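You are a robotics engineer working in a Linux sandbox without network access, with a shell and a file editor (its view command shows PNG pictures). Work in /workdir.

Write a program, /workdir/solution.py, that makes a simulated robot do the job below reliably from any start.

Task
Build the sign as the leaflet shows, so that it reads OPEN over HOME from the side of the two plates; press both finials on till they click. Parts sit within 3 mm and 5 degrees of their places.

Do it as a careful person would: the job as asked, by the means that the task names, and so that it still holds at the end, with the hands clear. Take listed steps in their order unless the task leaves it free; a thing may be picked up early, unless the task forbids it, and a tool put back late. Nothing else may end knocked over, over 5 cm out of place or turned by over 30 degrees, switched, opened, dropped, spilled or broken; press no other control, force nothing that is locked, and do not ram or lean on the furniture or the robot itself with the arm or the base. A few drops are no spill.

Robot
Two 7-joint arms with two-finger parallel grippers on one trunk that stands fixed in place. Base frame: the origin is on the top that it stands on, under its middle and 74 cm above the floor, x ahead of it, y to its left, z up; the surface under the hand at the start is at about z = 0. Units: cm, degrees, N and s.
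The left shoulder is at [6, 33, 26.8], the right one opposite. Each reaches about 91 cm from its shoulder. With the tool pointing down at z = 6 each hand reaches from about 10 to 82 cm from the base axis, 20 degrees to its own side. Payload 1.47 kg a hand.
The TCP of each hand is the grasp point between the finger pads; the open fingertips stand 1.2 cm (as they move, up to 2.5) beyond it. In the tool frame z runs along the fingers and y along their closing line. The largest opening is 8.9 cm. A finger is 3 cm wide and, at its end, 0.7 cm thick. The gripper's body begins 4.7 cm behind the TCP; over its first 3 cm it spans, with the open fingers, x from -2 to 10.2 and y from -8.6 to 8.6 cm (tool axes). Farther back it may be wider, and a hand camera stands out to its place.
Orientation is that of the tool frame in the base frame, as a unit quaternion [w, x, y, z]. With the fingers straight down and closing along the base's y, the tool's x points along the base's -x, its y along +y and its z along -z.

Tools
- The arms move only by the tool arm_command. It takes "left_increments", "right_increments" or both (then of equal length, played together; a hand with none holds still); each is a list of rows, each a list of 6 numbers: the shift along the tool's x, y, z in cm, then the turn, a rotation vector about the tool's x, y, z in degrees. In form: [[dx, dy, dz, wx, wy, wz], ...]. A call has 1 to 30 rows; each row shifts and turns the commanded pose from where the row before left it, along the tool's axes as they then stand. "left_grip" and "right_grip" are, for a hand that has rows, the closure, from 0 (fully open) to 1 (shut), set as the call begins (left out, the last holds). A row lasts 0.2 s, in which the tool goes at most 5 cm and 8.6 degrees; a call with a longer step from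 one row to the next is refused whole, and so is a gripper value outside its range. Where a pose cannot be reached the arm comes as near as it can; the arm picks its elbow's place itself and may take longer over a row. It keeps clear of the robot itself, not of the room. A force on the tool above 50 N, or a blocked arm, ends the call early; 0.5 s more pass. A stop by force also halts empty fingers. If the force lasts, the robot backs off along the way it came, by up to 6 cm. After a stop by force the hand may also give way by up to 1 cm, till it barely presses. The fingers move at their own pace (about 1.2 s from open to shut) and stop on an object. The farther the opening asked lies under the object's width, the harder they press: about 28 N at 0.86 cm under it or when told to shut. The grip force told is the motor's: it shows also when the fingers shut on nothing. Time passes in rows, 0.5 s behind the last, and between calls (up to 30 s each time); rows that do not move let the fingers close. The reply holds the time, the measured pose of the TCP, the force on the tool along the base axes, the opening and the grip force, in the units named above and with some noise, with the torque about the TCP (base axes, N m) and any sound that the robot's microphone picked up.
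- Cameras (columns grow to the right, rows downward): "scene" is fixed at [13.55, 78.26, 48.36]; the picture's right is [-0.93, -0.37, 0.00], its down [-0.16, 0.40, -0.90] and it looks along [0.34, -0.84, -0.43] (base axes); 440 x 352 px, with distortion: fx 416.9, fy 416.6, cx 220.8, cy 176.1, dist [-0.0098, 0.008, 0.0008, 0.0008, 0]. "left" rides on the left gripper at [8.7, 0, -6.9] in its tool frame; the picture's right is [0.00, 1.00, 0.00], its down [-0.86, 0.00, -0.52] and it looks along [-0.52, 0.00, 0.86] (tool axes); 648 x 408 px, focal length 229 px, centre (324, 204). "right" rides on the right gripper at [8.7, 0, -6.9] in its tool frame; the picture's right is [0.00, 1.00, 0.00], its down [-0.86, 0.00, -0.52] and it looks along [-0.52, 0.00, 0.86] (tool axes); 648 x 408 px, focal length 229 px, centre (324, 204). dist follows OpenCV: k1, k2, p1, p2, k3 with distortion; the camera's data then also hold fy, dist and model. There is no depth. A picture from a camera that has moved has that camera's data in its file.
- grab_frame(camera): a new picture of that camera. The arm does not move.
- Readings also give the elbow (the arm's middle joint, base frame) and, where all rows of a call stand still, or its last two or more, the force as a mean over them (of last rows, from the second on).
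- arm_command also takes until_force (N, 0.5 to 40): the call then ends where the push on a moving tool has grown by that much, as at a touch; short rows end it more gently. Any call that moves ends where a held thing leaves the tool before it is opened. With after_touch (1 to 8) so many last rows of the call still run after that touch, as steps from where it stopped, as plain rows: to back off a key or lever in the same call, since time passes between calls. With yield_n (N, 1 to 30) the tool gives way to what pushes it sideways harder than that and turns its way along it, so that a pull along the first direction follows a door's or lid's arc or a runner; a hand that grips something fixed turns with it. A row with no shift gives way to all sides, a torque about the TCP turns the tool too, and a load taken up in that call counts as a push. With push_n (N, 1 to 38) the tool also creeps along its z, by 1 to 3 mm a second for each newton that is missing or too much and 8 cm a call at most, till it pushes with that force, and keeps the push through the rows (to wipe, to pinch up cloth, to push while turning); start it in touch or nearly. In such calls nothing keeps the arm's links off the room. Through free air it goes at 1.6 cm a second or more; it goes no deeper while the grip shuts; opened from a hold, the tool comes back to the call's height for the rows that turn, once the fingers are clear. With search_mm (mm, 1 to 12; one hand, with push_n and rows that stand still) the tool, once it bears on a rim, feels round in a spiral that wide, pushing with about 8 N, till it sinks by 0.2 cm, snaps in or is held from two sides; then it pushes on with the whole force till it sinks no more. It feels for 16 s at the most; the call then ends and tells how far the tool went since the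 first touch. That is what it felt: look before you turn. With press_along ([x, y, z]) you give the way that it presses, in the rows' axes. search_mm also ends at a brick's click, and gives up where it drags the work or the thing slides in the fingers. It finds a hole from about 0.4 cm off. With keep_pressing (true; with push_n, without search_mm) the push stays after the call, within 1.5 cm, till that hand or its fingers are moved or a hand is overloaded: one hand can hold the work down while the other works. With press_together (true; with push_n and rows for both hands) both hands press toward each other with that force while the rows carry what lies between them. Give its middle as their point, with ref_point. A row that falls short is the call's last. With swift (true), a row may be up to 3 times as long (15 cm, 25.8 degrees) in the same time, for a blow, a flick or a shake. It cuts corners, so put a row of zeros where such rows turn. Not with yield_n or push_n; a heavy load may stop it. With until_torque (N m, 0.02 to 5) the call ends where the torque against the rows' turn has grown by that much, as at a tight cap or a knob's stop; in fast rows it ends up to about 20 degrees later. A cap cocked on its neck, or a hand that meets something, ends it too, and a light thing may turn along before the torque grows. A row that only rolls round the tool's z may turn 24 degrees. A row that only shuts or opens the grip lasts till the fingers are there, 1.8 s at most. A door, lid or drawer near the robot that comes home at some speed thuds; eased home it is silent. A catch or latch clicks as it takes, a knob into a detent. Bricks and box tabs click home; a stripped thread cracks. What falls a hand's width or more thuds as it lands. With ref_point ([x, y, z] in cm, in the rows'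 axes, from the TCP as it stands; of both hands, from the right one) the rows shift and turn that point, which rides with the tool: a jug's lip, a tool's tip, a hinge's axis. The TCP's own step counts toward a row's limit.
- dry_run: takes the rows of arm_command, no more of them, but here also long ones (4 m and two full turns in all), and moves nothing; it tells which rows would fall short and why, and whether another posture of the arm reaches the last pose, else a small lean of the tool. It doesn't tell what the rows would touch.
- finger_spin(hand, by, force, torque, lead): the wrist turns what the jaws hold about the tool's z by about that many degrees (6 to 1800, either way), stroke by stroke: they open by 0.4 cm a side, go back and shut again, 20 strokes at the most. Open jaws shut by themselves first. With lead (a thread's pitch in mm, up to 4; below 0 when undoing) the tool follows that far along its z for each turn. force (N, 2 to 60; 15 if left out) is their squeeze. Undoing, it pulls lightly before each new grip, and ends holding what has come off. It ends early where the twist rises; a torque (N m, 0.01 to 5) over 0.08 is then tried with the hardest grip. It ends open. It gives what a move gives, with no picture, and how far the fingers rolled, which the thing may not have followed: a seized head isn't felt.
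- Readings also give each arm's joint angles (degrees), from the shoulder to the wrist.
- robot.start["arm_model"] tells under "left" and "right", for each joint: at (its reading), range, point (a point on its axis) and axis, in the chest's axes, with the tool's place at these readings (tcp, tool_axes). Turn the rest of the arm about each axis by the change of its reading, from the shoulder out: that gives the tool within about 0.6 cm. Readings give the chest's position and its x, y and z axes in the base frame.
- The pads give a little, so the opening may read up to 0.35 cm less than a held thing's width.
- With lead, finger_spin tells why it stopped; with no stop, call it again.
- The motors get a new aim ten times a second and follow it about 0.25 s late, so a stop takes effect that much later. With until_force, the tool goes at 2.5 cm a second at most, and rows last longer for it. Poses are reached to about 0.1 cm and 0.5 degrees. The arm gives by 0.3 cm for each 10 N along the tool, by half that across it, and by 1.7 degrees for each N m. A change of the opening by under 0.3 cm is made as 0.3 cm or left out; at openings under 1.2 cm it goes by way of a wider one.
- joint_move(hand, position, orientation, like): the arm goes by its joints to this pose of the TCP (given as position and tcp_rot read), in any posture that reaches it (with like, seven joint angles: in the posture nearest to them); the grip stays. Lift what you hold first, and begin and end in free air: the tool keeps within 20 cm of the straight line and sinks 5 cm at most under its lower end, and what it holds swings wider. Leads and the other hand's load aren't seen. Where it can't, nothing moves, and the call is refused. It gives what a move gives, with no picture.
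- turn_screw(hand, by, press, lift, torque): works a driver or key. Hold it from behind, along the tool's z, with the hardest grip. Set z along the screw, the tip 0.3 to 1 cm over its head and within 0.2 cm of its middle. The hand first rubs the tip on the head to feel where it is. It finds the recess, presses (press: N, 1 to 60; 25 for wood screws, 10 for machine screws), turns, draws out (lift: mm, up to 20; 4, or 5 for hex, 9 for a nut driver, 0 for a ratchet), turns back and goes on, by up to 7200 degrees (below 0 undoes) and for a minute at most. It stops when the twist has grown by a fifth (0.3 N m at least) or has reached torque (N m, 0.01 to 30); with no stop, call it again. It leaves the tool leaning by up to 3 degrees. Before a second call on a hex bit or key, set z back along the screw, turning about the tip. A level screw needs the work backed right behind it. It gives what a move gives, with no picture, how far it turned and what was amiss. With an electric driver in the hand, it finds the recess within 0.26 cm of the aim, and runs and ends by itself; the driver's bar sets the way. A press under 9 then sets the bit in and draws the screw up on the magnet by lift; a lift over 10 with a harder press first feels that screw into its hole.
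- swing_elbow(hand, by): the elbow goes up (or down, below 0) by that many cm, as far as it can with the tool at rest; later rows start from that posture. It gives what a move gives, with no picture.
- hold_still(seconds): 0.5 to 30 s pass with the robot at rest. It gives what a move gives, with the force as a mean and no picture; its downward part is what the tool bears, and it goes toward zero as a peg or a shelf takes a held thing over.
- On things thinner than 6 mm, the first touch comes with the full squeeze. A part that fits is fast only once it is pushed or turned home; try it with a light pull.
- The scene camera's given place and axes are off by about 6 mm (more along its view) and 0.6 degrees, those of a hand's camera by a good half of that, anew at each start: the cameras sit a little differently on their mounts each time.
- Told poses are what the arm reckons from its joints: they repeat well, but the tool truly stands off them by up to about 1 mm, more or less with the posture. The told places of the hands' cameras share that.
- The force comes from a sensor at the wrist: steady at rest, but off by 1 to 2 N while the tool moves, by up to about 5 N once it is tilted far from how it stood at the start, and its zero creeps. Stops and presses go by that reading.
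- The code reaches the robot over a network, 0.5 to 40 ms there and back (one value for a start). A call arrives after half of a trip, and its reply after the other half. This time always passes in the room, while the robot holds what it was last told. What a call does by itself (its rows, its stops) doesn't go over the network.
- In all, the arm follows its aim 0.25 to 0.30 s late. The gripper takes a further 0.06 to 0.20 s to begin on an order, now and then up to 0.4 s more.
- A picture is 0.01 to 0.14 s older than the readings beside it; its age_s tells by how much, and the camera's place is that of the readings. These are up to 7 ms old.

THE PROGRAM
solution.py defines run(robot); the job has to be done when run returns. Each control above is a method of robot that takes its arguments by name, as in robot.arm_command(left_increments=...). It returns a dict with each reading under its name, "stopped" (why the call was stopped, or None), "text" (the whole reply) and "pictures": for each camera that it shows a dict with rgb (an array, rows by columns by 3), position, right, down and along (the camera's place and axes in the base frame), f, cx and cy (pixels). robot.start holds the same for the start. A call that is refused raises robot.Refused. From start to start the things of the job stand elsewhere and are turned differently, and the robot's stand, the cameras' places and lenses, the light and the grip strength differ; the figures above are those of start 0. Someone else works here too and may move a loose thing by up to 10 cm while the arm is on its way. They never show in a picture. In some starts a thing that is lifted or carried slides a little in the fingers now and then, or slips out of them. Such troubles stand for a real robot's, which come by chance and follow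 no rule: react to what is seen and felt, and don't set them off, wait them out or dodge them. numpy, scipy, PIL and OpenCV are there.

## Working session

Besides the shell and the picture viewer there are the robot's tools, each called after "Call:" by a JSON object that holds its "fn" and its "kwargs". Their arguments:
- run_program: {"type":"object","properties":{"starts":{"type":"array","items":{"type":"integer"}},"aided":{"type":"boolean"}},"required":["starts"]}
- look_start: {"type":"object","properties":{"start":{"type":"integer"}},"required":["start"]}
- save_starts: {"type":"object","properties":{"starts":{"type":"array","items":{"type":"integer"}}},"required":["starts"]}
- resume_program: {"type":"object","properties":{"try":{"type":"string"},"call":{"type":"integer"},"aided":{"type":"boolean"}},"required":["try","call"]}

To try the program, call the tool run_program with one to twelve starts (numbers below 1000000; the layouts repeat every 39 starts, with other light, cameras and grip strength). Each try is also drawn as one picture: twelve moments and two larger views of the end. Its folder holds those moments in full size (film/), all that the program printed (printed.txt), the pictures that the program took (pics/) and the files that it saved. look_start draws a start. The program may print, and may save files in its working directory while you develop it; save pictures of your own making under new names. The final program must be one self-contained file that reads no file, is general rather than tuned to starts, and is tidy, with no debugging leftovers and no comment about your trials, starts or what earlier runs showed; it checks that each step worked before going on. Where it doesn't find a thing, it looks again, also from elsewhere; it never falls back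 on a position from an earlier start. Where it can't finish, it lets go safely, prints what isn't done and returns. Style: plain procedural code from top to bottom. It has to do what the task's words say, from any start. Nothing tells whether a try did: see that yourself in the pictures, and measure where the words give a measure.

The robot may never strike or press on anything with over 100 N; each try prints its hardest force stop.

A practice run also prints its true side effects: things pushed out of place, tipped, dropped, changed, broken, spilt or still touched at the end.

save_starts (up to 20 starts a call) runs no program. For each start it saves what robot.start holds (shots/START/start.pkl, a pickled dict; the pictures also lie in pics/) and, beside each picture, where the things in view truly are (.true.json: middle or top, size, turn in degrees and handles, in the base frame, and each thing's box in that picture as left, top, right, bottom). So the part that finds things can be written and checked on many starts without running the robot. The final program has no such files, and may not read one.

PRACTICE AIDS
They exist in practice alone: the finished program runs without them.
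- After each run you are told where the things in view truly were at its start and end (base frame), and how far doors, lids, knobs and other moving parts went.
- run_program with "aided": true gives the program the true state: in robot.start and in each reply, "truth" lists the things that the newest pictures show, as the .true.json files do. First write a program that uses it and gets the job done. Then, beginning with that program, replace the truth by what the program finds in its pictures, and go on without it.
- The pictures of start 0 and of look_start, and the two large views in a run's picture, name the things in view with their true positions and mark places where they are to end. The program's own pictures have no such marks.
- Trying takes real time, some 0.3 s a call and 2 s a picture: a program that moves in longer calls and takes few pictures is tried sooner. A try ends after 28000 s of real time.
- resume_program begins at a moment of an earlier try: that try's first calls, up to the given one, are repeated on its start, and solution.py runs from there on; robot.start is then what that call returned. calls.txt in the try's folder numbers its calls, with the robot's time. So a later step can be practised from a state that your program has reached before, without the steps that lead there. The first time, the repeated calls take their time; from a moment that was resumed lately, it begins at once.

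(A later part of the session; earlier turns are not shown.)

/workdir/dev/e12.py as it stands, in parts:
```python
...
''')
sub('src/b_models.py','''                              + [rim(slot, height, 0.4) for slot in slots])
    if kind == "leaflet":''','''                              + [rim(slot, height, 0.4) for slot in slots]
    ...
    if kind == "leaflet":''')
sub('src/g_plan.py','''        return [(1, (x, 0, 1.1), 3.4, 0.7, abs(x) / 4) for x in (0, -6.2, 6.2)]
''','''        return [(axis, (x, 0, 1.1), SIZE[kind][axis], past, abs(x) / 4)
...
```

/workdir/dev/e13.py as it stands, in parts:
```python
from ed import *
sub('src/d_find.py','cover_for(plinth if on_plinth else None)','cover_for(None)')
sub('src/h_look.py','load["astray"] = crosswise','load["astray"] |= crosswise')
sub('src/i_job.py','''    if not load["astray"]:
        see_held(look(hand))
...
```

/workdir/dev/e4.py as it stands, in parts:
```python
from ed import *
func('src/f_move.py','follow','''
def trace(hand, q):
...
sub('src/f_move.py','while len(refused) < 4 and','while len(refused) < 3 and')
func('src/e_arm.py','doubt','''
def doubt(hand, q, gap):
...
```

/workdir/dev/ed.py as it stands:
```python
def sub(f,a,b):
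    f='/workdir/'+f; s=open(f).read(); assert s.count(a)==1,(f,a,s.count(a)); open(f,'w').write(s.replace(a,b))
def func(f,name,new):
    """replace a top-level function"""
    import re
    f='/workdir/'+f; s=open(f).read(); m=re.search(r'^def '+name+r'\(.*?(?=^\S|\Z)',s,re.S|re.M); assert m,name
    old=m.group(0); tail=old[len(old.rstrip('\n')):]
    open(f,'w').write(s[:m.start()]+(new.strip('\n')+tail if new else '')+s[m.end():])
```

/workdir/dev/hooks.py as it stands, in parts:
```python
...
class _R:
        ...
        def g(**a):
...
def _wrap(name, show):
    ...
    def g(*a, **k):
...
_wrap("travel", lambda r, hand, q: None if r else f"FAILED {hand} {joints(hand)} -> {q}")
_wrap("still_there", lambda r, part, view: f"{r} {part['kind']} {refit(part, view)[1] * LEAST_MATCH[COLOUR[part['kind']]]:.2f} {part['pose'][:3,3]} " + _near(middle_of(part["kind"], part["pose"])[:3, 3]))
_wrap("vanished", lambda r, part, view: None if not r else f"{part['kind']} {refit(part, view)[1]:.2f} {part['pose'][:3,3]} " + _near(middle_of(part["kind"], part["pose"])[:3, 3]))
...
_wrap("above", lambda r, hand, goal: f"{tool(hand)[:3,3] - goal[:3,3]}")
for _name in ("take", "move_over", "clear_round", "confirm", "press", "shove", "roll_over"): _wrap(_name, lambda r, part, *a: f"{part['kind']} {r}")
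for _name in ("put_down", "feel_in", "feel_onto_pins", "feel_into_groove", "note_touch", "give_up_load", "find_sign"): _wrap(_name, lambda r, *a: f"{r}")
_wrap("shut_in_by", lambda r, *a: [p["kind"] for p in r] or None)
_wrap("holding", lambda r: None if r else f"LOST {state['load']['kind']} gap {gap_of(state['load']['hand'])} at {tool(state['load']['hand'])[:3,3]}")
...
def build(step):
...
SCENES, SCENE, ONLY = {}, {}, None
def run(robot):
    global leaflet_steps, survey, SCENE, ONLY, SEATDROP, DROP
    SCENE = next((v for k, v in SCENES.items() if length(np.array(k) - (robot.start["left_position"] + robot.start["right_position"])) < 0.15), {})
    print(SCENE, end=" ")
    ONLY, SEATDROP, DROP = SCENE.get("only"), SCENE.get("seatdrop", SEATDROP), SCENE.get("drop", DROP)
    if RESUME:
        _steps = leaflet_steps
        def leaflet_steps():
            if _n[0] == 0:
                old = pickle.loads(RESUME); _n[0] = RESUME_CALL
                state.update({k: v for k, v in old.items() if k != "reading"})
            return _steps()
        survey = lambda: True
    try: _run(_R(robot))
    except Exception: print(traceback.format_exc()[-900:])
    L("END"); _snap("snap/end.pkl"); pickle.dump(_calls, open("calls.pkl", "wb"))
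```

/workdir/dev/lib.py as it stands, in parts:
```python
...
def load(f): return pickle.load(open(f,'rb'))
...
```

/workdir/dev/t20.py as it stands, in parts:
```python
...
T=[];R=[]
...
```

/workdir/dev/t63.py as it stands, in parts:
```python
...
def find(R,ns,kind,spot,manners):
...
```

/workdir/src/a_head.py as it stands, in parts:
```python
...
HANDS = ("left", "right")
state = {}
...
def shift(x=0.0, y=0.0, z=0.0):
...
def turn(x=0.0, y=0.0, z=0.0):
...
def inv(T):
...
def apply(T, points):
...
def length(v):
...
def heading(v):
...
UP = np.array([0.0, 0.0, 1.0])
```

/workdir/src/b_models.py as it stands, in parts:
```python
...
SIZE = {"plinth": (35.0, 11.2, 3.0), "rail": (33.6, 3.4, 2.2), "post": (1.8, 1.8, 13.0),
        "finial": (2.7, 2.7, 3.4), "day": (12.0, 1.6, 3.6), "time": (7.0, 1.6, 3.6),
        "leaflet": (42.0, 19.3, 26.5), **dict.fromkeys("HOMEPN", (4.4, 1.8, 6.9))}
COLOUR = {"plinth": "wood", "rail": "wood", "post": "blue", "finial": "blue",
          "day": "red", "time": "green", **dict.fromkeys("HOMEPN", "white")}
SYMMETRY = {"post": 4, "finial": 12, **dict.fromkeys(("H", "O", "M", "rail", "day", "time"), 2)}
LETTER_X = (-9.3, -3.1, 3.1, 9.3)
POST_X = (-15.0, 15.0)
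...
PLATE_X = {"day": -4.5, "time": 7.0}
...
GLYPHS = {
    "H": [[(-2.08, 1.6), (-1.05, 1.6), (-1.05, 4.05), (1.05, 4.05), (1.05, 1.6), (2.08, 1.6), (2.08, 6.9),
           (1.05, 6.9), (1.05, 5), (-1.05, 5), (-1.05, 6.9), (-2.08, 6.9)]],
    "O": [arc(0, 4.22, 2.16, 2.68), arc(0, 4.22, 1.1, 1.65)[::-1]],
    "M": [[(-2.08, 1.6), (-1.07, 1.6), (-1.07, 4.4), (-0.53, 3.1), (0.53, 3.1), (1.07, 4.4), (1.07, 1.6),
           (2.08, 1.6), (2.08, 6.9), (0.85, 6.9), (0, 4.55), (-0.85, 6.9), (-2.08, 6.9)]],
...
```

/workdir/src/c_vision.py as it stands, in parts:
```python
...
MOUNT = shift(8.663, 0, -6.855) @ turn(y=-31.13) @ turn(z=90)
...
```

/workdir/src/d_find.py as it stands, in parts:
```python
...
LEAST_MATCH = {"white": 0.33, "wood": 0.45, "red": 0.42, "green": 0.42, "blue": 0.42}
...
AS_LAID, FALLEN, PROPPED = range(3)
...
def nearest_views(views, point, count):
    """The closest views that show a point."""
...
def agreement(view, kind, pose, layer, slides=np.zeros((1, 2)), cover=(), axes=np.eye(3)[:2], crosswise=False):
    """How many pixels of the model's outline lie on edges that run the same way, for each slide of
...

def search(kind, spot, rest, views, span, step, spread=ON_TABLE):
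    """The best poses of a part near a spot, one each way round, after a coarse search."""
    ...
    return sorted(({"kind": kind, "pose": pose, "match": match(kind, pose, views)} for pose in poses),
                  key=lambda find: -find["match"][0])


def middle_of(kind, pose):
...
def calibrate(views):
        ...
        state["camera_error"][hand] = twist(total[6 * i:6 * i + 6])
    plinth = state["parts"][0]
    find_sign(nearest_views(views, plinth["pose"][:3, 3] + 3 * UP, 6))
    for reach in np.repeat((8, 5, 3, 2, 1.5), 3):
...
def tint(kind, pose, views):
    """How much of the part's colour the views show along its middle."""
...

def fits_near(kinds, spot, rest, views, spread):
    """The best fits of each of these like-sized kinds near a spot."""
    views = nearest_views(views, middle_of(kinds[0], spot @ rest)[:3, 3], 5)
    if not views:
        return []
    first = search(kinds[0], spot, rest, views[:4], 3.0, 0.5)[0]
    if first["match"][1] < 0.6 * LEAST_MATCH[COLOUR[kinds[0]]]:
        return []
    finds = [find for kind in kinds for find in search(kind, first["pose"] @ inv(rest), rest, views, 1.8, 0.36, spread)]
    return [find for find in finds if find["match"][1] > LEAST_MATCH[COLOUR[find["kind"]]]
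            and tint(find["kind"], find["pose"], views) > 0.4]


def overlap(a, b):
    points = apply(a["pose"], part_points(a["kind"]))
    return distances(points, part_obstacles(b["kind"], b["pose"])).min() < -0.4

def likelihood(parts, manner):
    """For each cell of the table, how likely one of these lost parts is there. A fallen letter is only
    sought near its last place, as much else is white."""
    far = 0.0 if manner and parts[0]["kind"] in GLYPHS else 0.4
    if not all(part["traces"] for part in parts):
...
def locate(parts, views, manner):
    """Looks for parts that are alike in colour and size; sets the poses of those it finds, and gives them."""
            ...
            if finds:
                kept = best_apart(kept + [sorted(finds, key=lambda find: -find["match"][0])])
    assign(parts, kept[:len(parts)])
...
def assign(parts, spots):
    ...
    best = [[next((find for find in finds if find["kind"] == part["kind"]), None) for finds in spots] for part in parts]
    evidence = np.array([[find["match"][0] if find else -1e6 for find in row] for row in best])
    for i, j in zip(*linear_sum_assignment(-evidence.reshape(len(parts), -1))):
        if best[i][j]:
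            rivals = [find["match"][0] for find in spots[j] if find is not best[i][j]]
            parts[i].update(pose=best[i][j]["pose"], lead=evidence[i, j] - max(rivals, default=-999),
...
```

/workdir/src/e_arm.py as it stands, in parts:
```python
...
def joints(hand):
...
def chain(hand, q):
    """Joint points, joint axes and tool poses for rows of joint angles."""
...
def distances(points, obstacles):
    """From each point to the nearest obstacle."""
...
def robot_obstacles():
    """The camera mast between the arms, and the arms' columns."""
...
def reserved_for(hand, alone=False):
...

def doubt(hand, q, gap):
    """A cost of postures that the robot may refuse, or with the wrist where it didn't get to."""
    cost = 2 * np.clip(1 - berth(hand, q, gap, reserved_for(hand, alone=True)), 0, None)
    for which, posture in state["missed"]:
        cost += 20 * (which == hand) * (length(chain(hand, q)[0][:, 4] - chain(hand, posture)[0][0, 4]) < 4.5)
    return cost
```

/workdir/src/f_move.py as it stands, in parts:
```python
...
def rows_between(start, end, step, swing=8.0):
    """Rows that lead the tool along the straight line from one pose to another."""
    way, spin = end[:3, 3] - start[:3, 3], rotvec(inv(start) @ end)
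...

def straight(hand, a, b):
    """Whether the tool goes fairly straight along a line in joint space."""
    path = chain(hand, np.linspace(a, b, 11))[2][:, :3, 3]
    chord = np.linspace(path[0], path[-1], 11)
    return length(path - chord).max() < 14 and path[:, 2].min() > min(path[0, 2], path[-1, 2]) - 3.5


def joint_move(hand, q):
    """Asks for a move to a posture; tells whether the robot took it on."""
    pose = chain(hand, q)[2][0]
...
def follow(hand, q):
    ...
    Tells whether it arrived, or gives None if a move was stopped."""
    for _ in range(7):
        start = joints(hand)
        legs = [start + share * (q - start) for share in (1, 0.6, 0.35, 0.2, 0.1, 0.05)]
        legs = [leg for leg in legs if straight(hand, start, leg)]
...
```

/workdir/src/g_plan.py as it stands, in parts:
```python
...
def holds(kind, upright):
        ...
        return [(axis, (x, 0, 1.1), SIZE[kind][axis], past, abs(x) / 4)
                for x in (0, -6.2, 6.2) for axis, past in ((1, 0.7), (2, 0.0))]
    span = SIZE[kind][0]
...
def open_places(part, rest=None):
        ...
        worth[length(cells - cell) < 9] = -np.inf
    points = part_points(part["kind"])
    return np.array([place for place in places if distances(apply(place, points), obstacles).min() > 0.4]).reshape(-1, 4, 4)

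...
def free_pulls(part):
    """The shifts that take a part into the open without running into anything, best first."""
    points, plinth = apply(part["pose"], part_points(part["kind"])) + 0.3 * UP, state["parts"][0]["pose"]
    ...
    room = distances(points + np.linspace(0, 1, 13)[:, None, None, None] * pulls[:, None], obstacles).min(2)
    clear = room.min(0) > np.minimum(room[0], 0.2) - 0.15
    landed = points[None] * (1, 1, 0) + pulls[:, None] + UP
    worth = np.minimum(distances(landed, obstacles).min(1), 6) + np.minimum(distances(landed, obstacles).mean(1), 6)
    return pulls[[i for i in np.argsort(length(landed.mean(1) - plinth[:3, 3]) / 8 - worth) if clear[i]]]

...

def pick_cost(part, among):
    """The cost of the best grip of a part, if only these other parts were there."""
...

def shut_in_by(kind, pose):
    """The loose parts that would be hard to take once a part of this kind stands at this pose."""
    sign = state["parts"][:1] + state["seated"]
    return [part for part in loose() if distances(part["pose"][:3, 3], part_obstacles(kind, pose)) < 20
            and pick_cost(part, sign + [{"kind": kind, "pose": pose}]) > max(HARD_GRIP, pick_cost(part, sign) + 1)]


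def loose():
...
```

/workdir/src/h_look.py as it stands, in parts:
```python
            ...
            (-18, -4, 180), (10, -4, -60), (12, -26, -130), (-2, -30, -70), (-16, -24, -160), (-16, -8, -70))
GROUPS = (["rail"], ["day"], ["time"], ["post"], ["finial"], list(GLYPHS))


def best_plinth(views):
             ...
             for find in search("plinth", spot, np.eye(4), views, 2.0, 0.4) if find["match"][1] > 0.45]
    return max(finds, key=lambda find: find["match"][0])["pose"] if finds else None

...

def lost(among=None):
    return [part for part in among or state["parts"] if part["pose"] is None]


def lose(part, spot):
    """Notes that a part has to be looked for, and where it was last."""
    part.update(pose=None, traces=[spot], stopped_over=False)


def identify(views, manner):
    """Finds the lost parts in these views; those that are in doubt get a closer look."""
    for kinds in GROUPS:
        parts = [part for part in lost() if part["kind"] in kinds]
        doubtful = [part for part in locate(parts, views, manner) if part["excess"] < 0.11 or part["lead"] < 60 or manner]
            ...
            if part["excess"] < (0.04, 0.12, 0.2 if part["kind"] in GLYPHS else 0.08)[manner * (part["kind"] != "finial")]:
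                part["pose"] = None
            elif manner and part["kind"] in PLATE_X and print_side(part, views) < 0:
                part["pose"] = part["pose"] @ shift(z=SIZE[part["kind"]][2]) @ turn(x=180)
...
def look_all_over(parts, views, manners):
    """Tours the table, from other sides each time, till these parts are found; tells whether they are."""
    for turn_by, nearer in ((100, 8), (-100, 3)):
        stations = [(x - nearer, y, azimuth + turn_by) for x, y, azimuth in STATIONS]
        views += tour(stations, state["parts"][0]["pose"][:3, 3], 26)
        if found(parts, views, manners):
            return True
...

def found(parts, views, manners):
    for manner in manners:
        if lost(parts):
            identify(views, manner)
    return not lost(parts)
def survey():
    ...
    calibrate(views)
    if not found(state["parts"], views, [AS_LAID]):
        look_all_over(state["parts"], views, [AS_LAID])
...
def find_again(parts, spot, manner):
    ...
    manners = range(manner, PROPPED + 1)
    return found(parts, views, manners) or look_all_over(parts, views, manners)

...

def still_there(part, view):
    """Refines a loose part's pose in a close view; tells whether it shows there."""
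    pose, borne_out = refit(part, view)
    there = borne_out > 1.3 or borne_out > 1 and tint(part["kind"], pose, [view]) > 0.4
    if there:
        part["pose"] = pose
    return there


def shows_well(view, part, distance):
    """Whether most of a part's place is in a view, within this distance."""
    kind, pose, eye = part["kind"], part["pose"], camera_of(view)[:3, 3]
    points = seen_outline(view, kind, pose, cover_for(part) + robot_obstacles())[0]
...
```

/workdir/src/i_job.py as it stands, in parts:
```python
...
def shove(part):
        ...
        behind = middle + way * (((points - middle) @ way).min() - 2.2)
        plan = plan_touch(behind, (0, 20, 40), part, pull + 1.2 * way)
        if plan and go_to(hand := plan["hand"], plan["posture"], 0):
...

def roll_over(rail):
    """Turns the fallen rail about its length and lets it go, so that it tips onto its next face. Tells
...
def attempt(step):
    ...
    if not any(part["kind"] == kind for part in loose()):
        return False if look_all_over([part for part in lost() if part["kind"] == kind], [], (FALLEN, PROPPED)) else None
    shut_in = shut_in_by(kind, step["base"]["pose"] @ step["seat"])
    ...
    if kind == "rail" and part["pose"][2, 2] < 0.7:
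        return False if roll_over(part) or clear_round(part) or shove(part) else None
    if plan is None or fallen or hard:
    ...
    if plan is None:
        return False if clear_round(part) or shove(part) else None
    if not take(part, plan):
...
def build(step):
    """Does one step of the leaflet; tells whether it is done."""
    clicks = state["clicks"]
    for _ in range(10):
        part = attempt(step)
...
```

```bash
cd /workdir && cat > dev/e14.py <<'E'
from ed import *
func('src/f_move.py','straight','''
def straight(hand, a, b):
    """Whether the tool goes fairly straight along a line in joint space. The robot picks its own way
    between two postures, so moves down among the parts are kept short."""
    path = chain(hand, np.linspace(a, b, 11))[2][:, :3, 3]
    chord = np.linspace(path[0], path[-1], 11)
    return (length(path - chord).max() < 14 and path[:, 2].min() > min(path[0, 2], path[-1, 2]) - 3.5
            and (abs(b - a).max() < 56 or path[:, 2].min() > 20))
''')
sub('src/f_move.py','''    for _ in range(7):
        start = joints(hand)
        legs = [start + share * (q - start) for share in (1, 0.6, 0.35, 0.2, 0.1, 0.05)]''','''    for _ in range(12):
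        start = joints(hand)
        legs = [start + (q - start) / count for count in (1, 2, 3, 5, 10, 20)]''')
func('src/e_arm.py','doubt','''
def doubt(hand, q, gap):
    """A cost of postures that the robot may refuse, or with the wrist where it didn't get to."""
    wrists, misses = chain(hand, q)[0][:, 4], np.zeros(len(q))
    for which, posture in state["missed"]:
        misses += (which == hand) & (length(wrists - chain(hand, posture)[0][0, 4]) < 4.5)
    return (2 * np.clip(1 - berth(hand, q, gap, reserved_for(hand, alone=True)), 0, None)
            + np.where(misses < 2, 20 * misses, np.inf))
''')
sub('src/d_find.py','''    """For each cell of the table, how likely one of these lost parts is there. A fallen letter is only
    sought near its last place, as much else is white."""
    far = 0.0 if manner and parts[0]["kind"] in GLYPHS else 0.4''','''    """For each cell of the table, how likely one of these lost parts is there. A letter is only sought
    near its last places, as much else is white."""
    far = 0.0 if parts[0]["kind"] in GLYPHS else 0.4''')
sub('src/d_find.py','def likelihood(parts, manner):','def likelihood(parts):')
sub('src/d_find.py','likelihood(parts, manner)\n','likelihood(parts)\n')
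func('src/d_find.py','fits_near','''
def fits_near(kinds, spot, rest, views, spread):
    """The best fits of each of these like-sized kinds near a spot. A rail fits fairly well when it is
    off by a slot, so it is tried that far to both sides too."""
    views = nearest_views(views, middle_of(kinds[0], spot @ rest)[:3, 3], 5)
    if not views:
        return []
    first = max((search(kinds[0], spot @ shift(x), rest, views[:4], 3.0, 0.5)[0]
                 for x in ((0, -PITCH, PITCH) if kinds[0] == "rail" else (0,))), key=evidence_of)
    if first["match"][1] < 0.6 * LEAST_MATCH[COLOUR[kinds[0]]]:
        return []
    finds = [find for kind in kinds for find in search(kind, first["pose"] @ inv(rest), rest, views, 1.8, 0.36, spread)]
    return [find for find in finds if find["match"][1] > LEAST_MATCH[COLOUR[find["kind"]]]
            and tint(find["kind"], find["pose"], views) > 0.4]
''')
sub('src/d_find.py','''def search(kind, spot''','''def evidence_of(find):
    return find["match"][0]


def search(kind, spot''')
sub('src/d_find.py','''                  key=lambda find: -find["match"][0])

''','''                  key=evidence_of, reverse=True)

''')
sub('src/d_find.py','sorted(finds, key=lambda find: -find["match"][0])','sorted(finds, key=evidence_of, reverse=True)')
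sub('src/d_find.py','[[find["match"][0] if find else -1e6','[[evidence_of(find) if find else -1e6')
sub('src/d_find.py','rivals = [find["match"][0] for find','rivals = [evidence_of(find) for find')
sub('src/h_look.py','max(finds, key=lambda find: find["match"][0])','max(finds, key=evidence_of)')
sub('src/b_models.py','LETTER_X = (-9.3, -3.1, 3.1, 9.3)','PITCH = 6.2\nLETTER_X = [PITCH * k for k in (-1.5, -0.5, 0.5, 1.5)]')
sub('src/g_plan.py','for x in (0, -6.2, 6.2) for axis','for x in (0, -PITCH, PITCH) for axis')
func('src/h_look.py','lose','''
def lose(part, spot):
    """Notes that a part has to be looked for, and where it was last thought to be."""
    part.update(pose=None, traces=part["traces"] + [spot], stopped_over=False)
''')
func('src/h_look.py','identify','''
def identify(views, manner, least):
    """Finds the lost parts in these views. Those that are in doubt get a closer look, and then have
    to match by this much better than the least, or more if they lie in an unusual way."""
    for kinds in GROUPS:
        parts = [part for part in lost() if part["kind"] in kinds]
        doubtful = [part for part in locate(parts, views, manner) if part["excess"] < 0.12 or part["lead"] < 60 or manner]
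        views += visit([close_up(part) for part in doubtful])
        for part in doubtful:
            part["pose"] = None
        unusual = (0, 0.12, 0.2 if "H" in kinds else 0.08)[manner] * ("finial" not in kinds)
        for part in locate(lost(parts) if doubtful else [], views, manner):
            if part["excess"] < max(least, unusual):
                part["pose"] = None
            elif manner and part["kind"] in PLATE_X and print_side(part, views) < 0:
                part["pose"] = part["pose"] @ shift(z=SIZE[part["kind"]][2]) @ turn(x=180)
    for part in loose():
        y = middle_of(part["kind"], part["pose"])[1, 3] - state["leaflet"][1, 3]
        state["sides"] = min(state["sides"][0], y - 7), max(state["sides"][1], y + 5)
''')
sub('src/h_look.py','''def lost(among=None):
    return [part for part in among or state["parts"] if part["pose"] is None]''','''def lost(among):
    return [part for part in among if part["pose"] is None]''')
sub('src/h_look.py','for part in lost() if part["kind"] in kinds]','for part in lost(state["parts"]) if part["kind"] in kinds]')
sub('src/h_look.py','''    for turn_by, nearer in ((100, 8), (-100, 3)):''','''    for turn_by, nearer, least in ((100, 8, STRICT), (-100, 3, LENIENT)):''')
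sub('src/h_look.py','if found(parts, views, manners):','if found(parts, views, manners, least):')
sub('src/h_look.py','''def found(parts, views, manners):
    for manner in manners:
        if lost(parts):
            identify(views, manner)''','''def found(parts, views, manners, least):
    for manner in manners:
        if lost(parts):
            identify(views, manner, least)''')
sub('src/h_look.py','found(state["parts"], views, [AS_LAID]):','found(state["parts"], views, [AS_LAID], LENIENT):')
sub('src/h_look.py','return found(parts, views, manners) or','return found(parts, views, manners, STRICT) or')
sub('src/h_look.py','''["finial"], list(GLYPHS))
''','''["finial"], list(GLYPHS))
STRICT, LENIENT = 0.12, 0.04
''')
sub('src/h_look.py','part["excess"] < 0.12 or part["lead"]','part["excess"] < STRICT or part["lead"]')
func('src/h_look.py','still_there','''
def still_there(part, view):
    """Refines a loose part's pose in a close view; tells whether it shows there or is hidden by others."""
    seen, whole = (agreement(view, part["kind"], part["pose"], "fine", cover=cover)[1] for cover in (cover_for(part), ()))
    if seen < 0.35 * whole:
        return True
    pose, borne_out = refit(part, view)
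    there = borne_out > 1.3 or borne_out > 1 and tint(part["kind"], pose, [view]) > 0.4
    if there:
        part["pose"] = pose
    return there
''')
sub('src/g_plan.py','''    points = part_points(part["kind"])
    return np.array([place for place in places if distances(apply(place, points), obstacles).min() > 0.4]).reshape(-1, 4, 4)''',
'''    places = np.array(places).reshape(-1, 4, 4)
    points = placed(places, part_points(part["kind"]))
    return places[[distances(each, obstacles).min() > 0.4 and distances(each, robot_obstacles()).min() > 7 for each in points]]''')
func('src/g_plan.py','pick_cost','''
def options_among(part, others):
    """All grips of a part that a hand could take if only these other parts were there."""
    parts, state["parts"] = state["parts"], others
    options = pick_options(part)
    state["parts"] = parts
    return options


def pick_cost(part, others):
    return min(map(cost_of, options_among(part, others)), default=np.inf)


def sign_parts():
    return state["parts"][:1] + state["seated"]
''')
func('src/g_plan.py','shut_in_by','''
def shut_in_by(kind, pose):
    """The loose parts that would be hard to take once a part of this kind stands at this pose."""
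    sign = sign_parts()
    return [part for part in loose() if distances(part["pose"][:3, 3], part_obstacles(kind, pose)) < 20
            and pick_cost(part, sign + [{"kind": kind, "pose": pose}]) > max(HARD_GRIP, pick_cost(part, sign) + 1)]
''')
sub('src/h_look.py','''    plinth = state["parts"][0]
    models = [(part["kind"], part["pose"], cover + cover_for(part)) for part in [plinth] + state["seated"]]''','''    plinth = state["parts"][0]
    models = [(part["kind"], part["pose"], cover + cover_for(part)) for part in sign_parts()]''')
sub('src/i_job.py','''    part["pose"] = None
    if holding() and glide''','''    part.update(pose=None, traces=[] if holding() else part["traces"])
    if holding() and glide''')
sub('src/i_job.py','plan_touch(behind, (0, 20, 40), part','plan_touch(behind, (0, 20, 40, 55), part')
sub('src/i_job.py','''def roll_over(rail):''','''def free_up(part):
    """Tries to make a way to grip a part: by moving what crowds it, by shoving it, or else by one
    more look at how it lies. Tells whether there was a way to try."""
    crowded = len(options_among(part, sign_parts())) > len(pick_options(part))
    if crowded and clear_round(part) or shove(part) or clear_round(part):
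        return True
    if len(part["traces"]) > 2:
        return False
    return find_again([part], part["pose"][:3, 3], AS_LAID)


def roll_over(rail):''')
sub('src/i_job.py','return False if roll_over(part) or clear_round(part) or shove(part) else None','return False if roll_over(part) or free_up(part) else None')
sub('src/i_job.py','return False if clear_round(part) or shove(part) else None','return False if free_up(part) else None')
sub('src/i_job.py','[part for part in lost() if part["kind"] == kind]','[part for part in lost(state["parts"]) if part["kind"] == kind]')
sub('src/i_job.py','''    clicks = state["clicks"]
    for _ in range(10):''','''    clicks, state["missed"] = state["clicks"], []
    for _ in range(12):''')
E
cd dev && python3 e14.py && cd .. && grep -n "lost()" src/*.py dev/hooks.py; cat > dev/t65.py <<'E'
from rp import *
import lib
def go_to(h,q,g): print('   go',h,chain(h,q)[2][0][:3,3],chain(h,q)[2][0][:3,2]); return True
def glide(h,g,*a,**k): print('   glide',g[:3,3]); return True
lib.__dict__.update(go_to=go_to,glide=glide,withdraw=lambda h:0,find_again=lambda *a:0)
state.update(load('/workdir/runs/033_start81/snap/end.pkl'))
p=[p for p in state['parts'] if p['kind']=='H'][0]
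print(p['pose'],len(state['missed']),[ (o['hand'],round(o['cost'],1)) for o in pick_options(p)], free_pulls(p))
print(robot_obstacles()[3][0][:3,3])
t=time.time(); print(shove(p),time.time()-t)
E
cd dev && export OMP_NUM_THREADS=1 OPENBLAS_NUM_THREADS=1 && python3 t65.py
```

```text
[[-0.473 -0.026 -0.88   9.989]
 [-0.881  0.014  0.473 20.162]
 [-0.     1.    -0.03   0.947]
 [ 0.     0.     0.     1.   ]] 9 [('left', 17.7), ('left', 17.7), ('right', 35.8), ('right', 20.9), ('right', 26.3), ('right', 22.9), ('right', 33.5), ('right', 22.8), ('right', 50.1), ('right', 29.2), ('right', 35.2), ('right', 29.3), ('right', 15.3), ('right', 22.2), ('right', 15.1), ('right', 31.0), ('right', 17.6), ('right', 45.6)] [[ -8.578  -5.139   0.   ]
 [-15.441  -9.251   0.   ]
 [ -4.859  -8.74    0.   ]
 [ -2.43   -4.37    0.   ]
 [ -4.289  -2.57    0.   ]
 [-17.998  -0.291   0.   ]
 [ -9.999  -0.162   0.   ]
 [  4.37   -2.43    0.   ]
 [  0.081  -4.999   0.   ]
 [  2.57   -4.289   0.   ]
 [ -4.999  -0.081   0.   ]
 [  4.999   0.081  -0.   ]
 [  8.74   -4.859   0.   ]]
[ 6. 33. 12.]
   go right [12.763 23.467  6.827] [-0.321  0.557 -0.766]
   glide [12.763 23.467  2.827]
   glide [ 14.792 -60.633  39.881]
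True 2.4066829681396484
```

```bash
cd /workdir/dev && python3 - <<'E'
from ed import *
sub('src/g_plan.py','''    clear = room.min(0) > np.minimum(room[0], 0.2) - 0.15
    landed = points[None] * (1, 1, 0) + pulls[:, None] + UP
''','''    landed = points[None] * (1, 1, 0) + pulls[:, None] + UP
    clear = (room.min(0) > np.minimum(room[0], 0.2) - 0.15) & (landed[..., 0].min(1) > min(12, points[:, 0].min()))
''')
sub('src/g_plan.py','''"""The shifts that take a part into the open without running into anything, best first."""''','''"""The shifts that take a part into the open, clear of other things and of the table's edge, best first."""''')
E
export OMP_NUM_THREADS=1 OPENBLAS_NUM_THREADS=1 && python3 t65.py | tail -14; python3 t64.py; cat t20.py | head -50; cat ../src/c_vision.py | sed -n 1,75p
```

```text
[[-0.473 -0.026 -0.88   9.989]
 [-0.881  0.014  0.473 20.162]
 [-0.     1.    -0.03   0.947]
 [ 0.     0.     0.     1.   ]] 9 [('left', 17.7), ('left', 17.7), ('right', 35.8), ('right', 20.9), ('right', 26.3), ('right', 22.9), ('right', 33.5), ('right', 22.8), ('right', 50.1), ('right', 29.2), ('right', 35.2), ('right', 29.3), ('right', 15.3), ('right', 22.2), ('right', 15.1), ('right', 31.0), ('right', 17.6), ('right', 45.6)] [[ 4.37  -2.43   0.   ]
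 [ 0.081 -4.999  0.   ]
 [ 2.57  -4.289  0.   ]
 [ 4.999  0.081 -0.   ]
 [ 8.74  -4.859  0.   ]]
[ 6. 33. 12.]
   go left [ 0.624 23.821  7.373] [ 0.557  0.321 -0.766]
   glide [ 0.624 23.821  3.373]
   glide [29.834 51.835 39.791]
True 2.8079981803894043
032_start60 [ 37.228 -38.639   3.82 ] 18 0
   go right [ 35.899 -29.471   9.656] [ 0.557 -0.321 -0.766]
   glide [ 35.899 -29.471   5.656]
   glide [ 0.008 -6.2    0.   ]
True 18.19373917579651
032_start77 [34.909  3.631  3.864] 21 0
   go right [34.01  -4.719 10.306] [ 0.342  0.    -0.94 ]
   glide [34.01  -4.719  6.306]
   glide [ 0.023 19.2    0.   ]
True 11.639564037322998
030_start60 [ 51.15  -73.181   0.9  ] 10 0
   go right [ 46.003 -73.179   9.291] [ 0.819 -0.    -0.574]
   glide [ 46.003 -73.179   5.291]
   glide [ 6.2   -0.002  0.   ]
True 0.9459967613220215
030_start60 [ 47.64  -71.587   0.9  ] 11 0
   go right [ 49.412 -70.59    9.291] [ 0.709 -0.41  -0.574]
   glide [ 49.412 -70.59    5.291]
   glide [-11.2     0.004   0.   ]
True 0.9978435039520264
030_start70 [32.54   1.729  3.798] 23 0
   go right [35.11   1.862 10.271] [ 0.643 -0.    -0.766]
   glide [35.11   1.862  6.271]
   glide [-11.194  -0.357   0.   ]
True 3.415517568588257
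from tp import *
S=list(map(int,sys.argv[1:])) or range(39)
LF=load('leaflets.pkl')
o=[]
def take(part,plan):
    if not go_to(plan['hand'],plan['posture'],plan['width']+JAW_PLAY): o.append('[NOWAY 0'); return False
    set_gap(plan['hand'],plan['width'])
    state['load']={'part':part,'kind':part['kind'],'hand':plan['hand'],'width':plan['width'],'pose':inv(plan['grip']),'origin':part['pose']}; part['pose']=None
    o.append(f"{part['kind'][:2]}{plan['hand'][0]}{plan['cost']:.0f}"); return True
def set_gap(h,g): state['reading']=state['robot'].r=dict(state['robot'].r,**{h+'_finger_gap':g})
def holding(): return True
def put_down(places,drop=0):
    i=bring(places,4) or 0; state['load']['part']['pose']=places[i]; state['load']=None; o[-1]='['+o[-1]+f" {places[i][:2,3].round()}]"; return True
def insert(step):
    i=bring(step_goals(step),step['depth']+2.5)
    if i is None: o.append('[NOBRING 0'); i=0
    s=turned_alike(step['kind'],step['seat'])[i]; state['load']['part']['pose']=step['base']['pose']@s; state['load']=None; state['clicks']+=1; return s
def confirm(part,base,seat,hand): part.update(base=base,seat=seat); state['seated'].append(part); return True
_travel=travel
def travel(h,q):
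    a=joints(h); r=_travel(h,q)
    if not r:
        room=room_at(h,np.array([a,q]),obstacles_for(h)+[TABLE]); print('  travel',h,a.round(),q.round(),chain(h,np.array([a,q]))[2][:,:3,3].round(),'room',room[[0,-1]],state['load'] and state['load']['kind'],flush=True)
        pickle.dump({k:v for k,v in state.items() if k!='robot'}|{'hq':(h,q)},open(f'/tmp/fail{s}_{len(state["missed"])}.pkl','wb'))
        if len(state['missed'])>2: raise StopIteration
    return r
def withdraw(h):
    q,_=converge(h,moved(chain(h,joints(h))[2][0],UP*5),joints(h)); state['reading']=state['robot'].r=dict(state['robot'].r,**{h+'_joint angles':q[0]})
_route=route
def route(h,q,ref):
    t=time.process_time(); r=_route(h,q,ref); T.append(time.process_time()-t)
    if r is not None:
        P=np.r_[[joints(h)],r]; ob=obstacles_for(h)+[TABLE]; R.append(sum(risk(h,a,b,ob) for a,b in zip(P,P[1:])))
    return r
T=[];R=[]
import lib; lib.__dict__.update({k:globals()[k] for k in 'route withdraw travel take set_gap holding put_down insert confirm'.split()})
for s in S:
    reset(); L,_=layout(s); st=load(f'/workdir/shots/{s}/start.pkl'); t=time.time(); o.clear()
    state.update(arm_model=st['arm_model'],chest=np.array([0,0,26.8]),reading=st,load=None,leaflet=LF[s],seated=[],clicks=0,robot=Fake(s),aimed={})
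    state['parts']=sorted([{'kind':k,'pose':T,'traces':[]} for k,T in L if k!='leaflet'],key=lambda p:{'plinth':0,'rail':1}.get(p['kind'],2))
    ys=[middle_of(p['kind'],p['pose'])[1,3]-LF[s][1,3] for p in state['parts']]; state['sides']=[min(-44,min(ys)-7),max(46,max(ys)+5)]
    for step in leaflet_steps():
        try:
            if any(p['kind']==step['kind'] for p in loose()) and not build(step): o.append('FAIL '+step['kind']); break
        except StopIteration: break
    print(s,round(time.time()-t),f'route {sum(T):.0f}/{max(T):.0f} risk {np.sort(R)[-3:].round()} moves {state["robot"].n} {state["robot"].t:.0f}s',T.clear() or R.clear() or '',' '.join(x for i,x in enumerate(o) if '[' in x or 'FAIL' in x or int(x[-2:].lstrip('lr'))>8),flush=True)

# ---------------------------------------------------------------- pictures

MOUNT = shift(8.663, 0, -6.855) @ turn(y=-31.13) @ turn(z=90)
PACKING = np.float32(4096)  # Maps are kept as 16-bit numbers, scaled by this.


def camera_of(view):
    return view["told"] @ state["camera_error"][view["hand"]]


def project(view, points):
    """Pixel places and depths of points."""
    camera = camera_of(view)
    p = (points - camera[:3, 3]) @ camera[:3, :3]
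    return p[..., :2] / np.maximum(p[..., 2:], 0.1) * view["f"] + view["centre"], p[..., 2]


def sample(image, pixels, mode=cv2.INTER_LINEAR):
    flat = pixels.reshape(-1, 2)
    padded = np.zeros((len(flat) // 256 + 1, 256, 2), np.float32)
    padded.reshape(-1, 2)[:len(flat)] = flat
    values = cv2.remap(image, padded, None, mode).reshape(-1, *image.shape[2:])
    values = values[:len(flat)].reshape(pixels.shape[:-1] + image.shape[2:])
    return values / PACKING if image.dtype == np.int16 else values


def smooth(view):
    return cv2.GaussianBlur(np.float32(view["rgb"]), (0, 0), 0.7)


def make_view(hand, picture, gap):
    """A picture with its camera, its edge maps and a mask of what the gripper leaves free."""
    told = np.eye(4)
    told[:3, :3] = Rotation.from_matrix(np.c_[picture["right"], picture["down"], picture["along"]]).as_matrix()
    told[:3, 3] = picture["position"]
    view = {"hand": hand, "told": told, "tool": told @ inv(MOUNT), "gap": gap, "f": picture["f"],
            "centre": np.array([picture["cx"], picture["cy"]]) - 0.5, "rgb": picture["rgb"], "colours": {}}
    view["linear"] = np.int16(cv2.GaussianBlur(np.float32(picture["rgb"] / 128) ** 2.2, (0, 0), 0.7) * PACKING)
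    mask_gripper(view)
    return view


def mask_gripper(view):
    view["free"] = free_mask(view)
    view["fine"] = np.int16(grain_map(smooth(view)) * PACKING) * view["free"][..., None]
    view["coarse"] = cv2.GaussianBlur(view["fine"], (0, 0), 1.5)


def grain_map(image):
    """Per pixel a vector as long as the edge there is clear, at twice the angle of its gradient."""
    light = cv2.blur(image.mean(2), (5, 5))[..., None] + 25
    gx, gy = (cv2.Sobel(image, -1, *order, scale=1 / 8) / light for order in ((1, 0), (0, 1)))
    double = np.dstack([(gx * gx - gy * gy).sum(2), (2 * gx * gy).sum(2)])
    power = length(double)[..., None]
    return double / (power + max(0.03 ** 2, 4 * np.median(power[::3, ::3])))


def grain_across(along):
    """The grain that edges with these directions in the picture have."""
    dx, dy = along[..., 0], along[..., 1]
    return np.stack([dy * dy - dx * dx, -2 * dx * dy], -1)


def free_mask(view):
    mask = np.ones(view["rgb"].shape[:2], np.uint8)
    for points in gripper_hulls(view["gap"]):
        pixels, _ = project(view, apply(view["tool"], points))
        cv2.fillConvexPoly(mask, cv2.convexHull(np.int32(np.round(pixels))), 0)
    mask[[0, -1]] = mask[:, [0, -1]] = 0
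    return cv2.erode(mask, np.ones((7, 7), np.uint8))


def in_sight(view, pixels, depth):
    return (sample(view["free"], pixels, cv2.INTER_NEAREST) > 0) & (depth > 3)
```

```bash
cd /workdir/dev && python3 - <<'E'
from ed import *
open('/workdir/src/h_look.py','a').write('''

def missing_from_sign():
    """Takes a last look at the sign from the front; gives the seated parts that don't show there."""
    plinth = state["parts"][0]
    views, missing = [], state["seated"]
    for x in (0, -10, 10):
        spot = apply(plinth["pose"], (x, 0, 10))
        for view in visit([viewpoint(spot, heading(plinth["pose"][:3, 1]), 12, 45, (0, -15, 15))] if missing else []):
            see_base(plinth, view, [])
            missing = [part for part in missing if refit(part, view)[1] < 1]
    return missing
''')
sub('src/h_look.py','''    views, missing = [], state["seated"]
''','''    missing = state["seated"]
''')
func('src/i_job.py','run','''
def run(robot):
    kinds = ["plinth", "rail", "day", "time", "post", "post", "finial", "finial", *"HOMEOPEN"]
    state.update(robot=robot, reading=robot.start, arm_model=robot.start["arm_model"],
                 chest=np.array(robot.start["chest position"]), leaflet=None, sides=(-44, 46),
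                 parts=[{"kind": kind, "pose": None, "traces": []} for kind in kinds], seated=[],
                 load=None, missed=[], clicks=0, dice=np.random.default_rng(0), aimed=dict.fromkeys(HANDS, np.eye(4)),
                 camera_error=dict.fromkeys(HANDS, np.eye(4)), bias=dict.fromkeys(HANDS, np.zeros(3)))
    undone = leaflet_steps()
    if survey():
        while undone and build(undone[0]):
            undone.pop(0)
        undone += missing_from_sign()
        for hand in sorted(HANDS, key=parked):
            park(hand)
    print("Not done: " + ", ".join(each["kind"] for each in undone) if undone else "The sign is built.")
''')
sub('dev/hooks.py','''_wrap("shut_in_by"''','''_wrap("missing_from_sign", lambda r: [p["kind"] for p in r])
_wrap("refit", lambda r, part, view: f"{part['kind']} {r[1]:.2f}" if "seat" in part else None)
_wrap("shut_in_by"''')
sub('dev/hooks.py','"shove", "roll_over")','"shove", "roll_over", "free_up")')
E
cat > t66.py <<'E'
from rp import *
for R in ('033_start78','033_start80','033_start82','032_start70','032_start74'):
    state.update(load(f'/workdir/runs/{R}/snap/end.pkl')); pl=state['parts'][0]['pose']
    for x in (0,-10,10):
        h,q=viewpoint(apply(pl,(x,0,10)),heading(pl[:3,1]),12,45,(0,-15,15))
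        print(R,x,h,None if h is None else (inv(pl)@chain(h,q)[2][0]@MOUNT)[:3,[3,2,1]].T.round(1).tolist())
E
export OMP_NUM_THREADS=1 OPENBLAS_NUM_THREADS=1; python3 t66.py; timeout 500 python3 t20.py 5
```

```text
033_start78 0 right [[-0.0, -19.5, 17.2], [0.0, 1.0, -0.2], [0.0, 0.2, 1.0]]
033_start78 -10 left [[-10.0, -19.5, 17.2], [-0.0, 1.0, -0.2], [-0.0, 0.2, 1.0]]
033_start78 10 right [[5.0, -18.8, 17.2], [0.3, 0.9, -0.2], [0.1, 0.2, 1.0]]
033_start80 0 left [[-0.0, -19.5, 17.2], [0.0, 1.0, -0.2], [-0.0, 0.2, 1.0]]
033_start80 -10 right [[-10.0, -19.5, 17.2], [-0.0, 1.0, -0.2], [-0.0, 0.2, 1.0]]
033_start80 10 right [[10.0, -19.5, 17.2], [-0.0, 1.0, -0.2], [-0.0, 0.2, 1.0]]
033_start82 0 right [[-0.0, -19.5, 17.2], [0.0, 1.0, -0.2], [-0.0, 0.2, 1.0]]
033_start82 -10 left [[-10.0, -19.5, 17.2], [0.0, 1.0, -0.2], [-0.0, 0.2, 1.0]]
033_start82 10 right [[5.0, -18.8, 17.2], [0.3, 0.9, -0.2], [0.1, 0.2, 1.0]]
032_start70 0 right [[-0.0, -19.5, 17.2], [0.0, 1.0, -0.2], [-0.0, 0.2, 1.0]]
032_start70 -10 left [[-10.0, -19.5, 17.2], [0.0, 1.0, -0.2], [-0.0, 0.2, 1.0]]
032_start70 10 right [[5.0, -18.8, 17.2], [0.3, 0.9, -0.2], [0.1, 0.2, 1.0]]
032_start74 0 right [[-5.0, -18.8, 17.2], [0.3, 0.9, -0.2], [0.1, 0.2, 1.0]]
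032_start74 -10 left [[-10.0, -19.5, 17.2], [0.0, 1.0, -0.2], [-0.0, 0.2, 1.0]]
032_start74 10 right [[5.0, -18.8, 17.2], [0.3, 0.9, -0.2], [0.1, 0.2, 1.0]]
5 99 route 12/3 risk [1. 1. 2.] moves 104 204s  Or9
```

```bash
cd /workdir && sed -i 's/spot = apply(plinth\["pose"\], (x, 0, 10))/spot = apply(plinth["pose"], (x, 0, 15))/' src/h_look.py && cat dev/extra.py; ./mk.sh && python3 -m pyflakes solution.py 2>/dev/null | head
```

```text
(no output)
```

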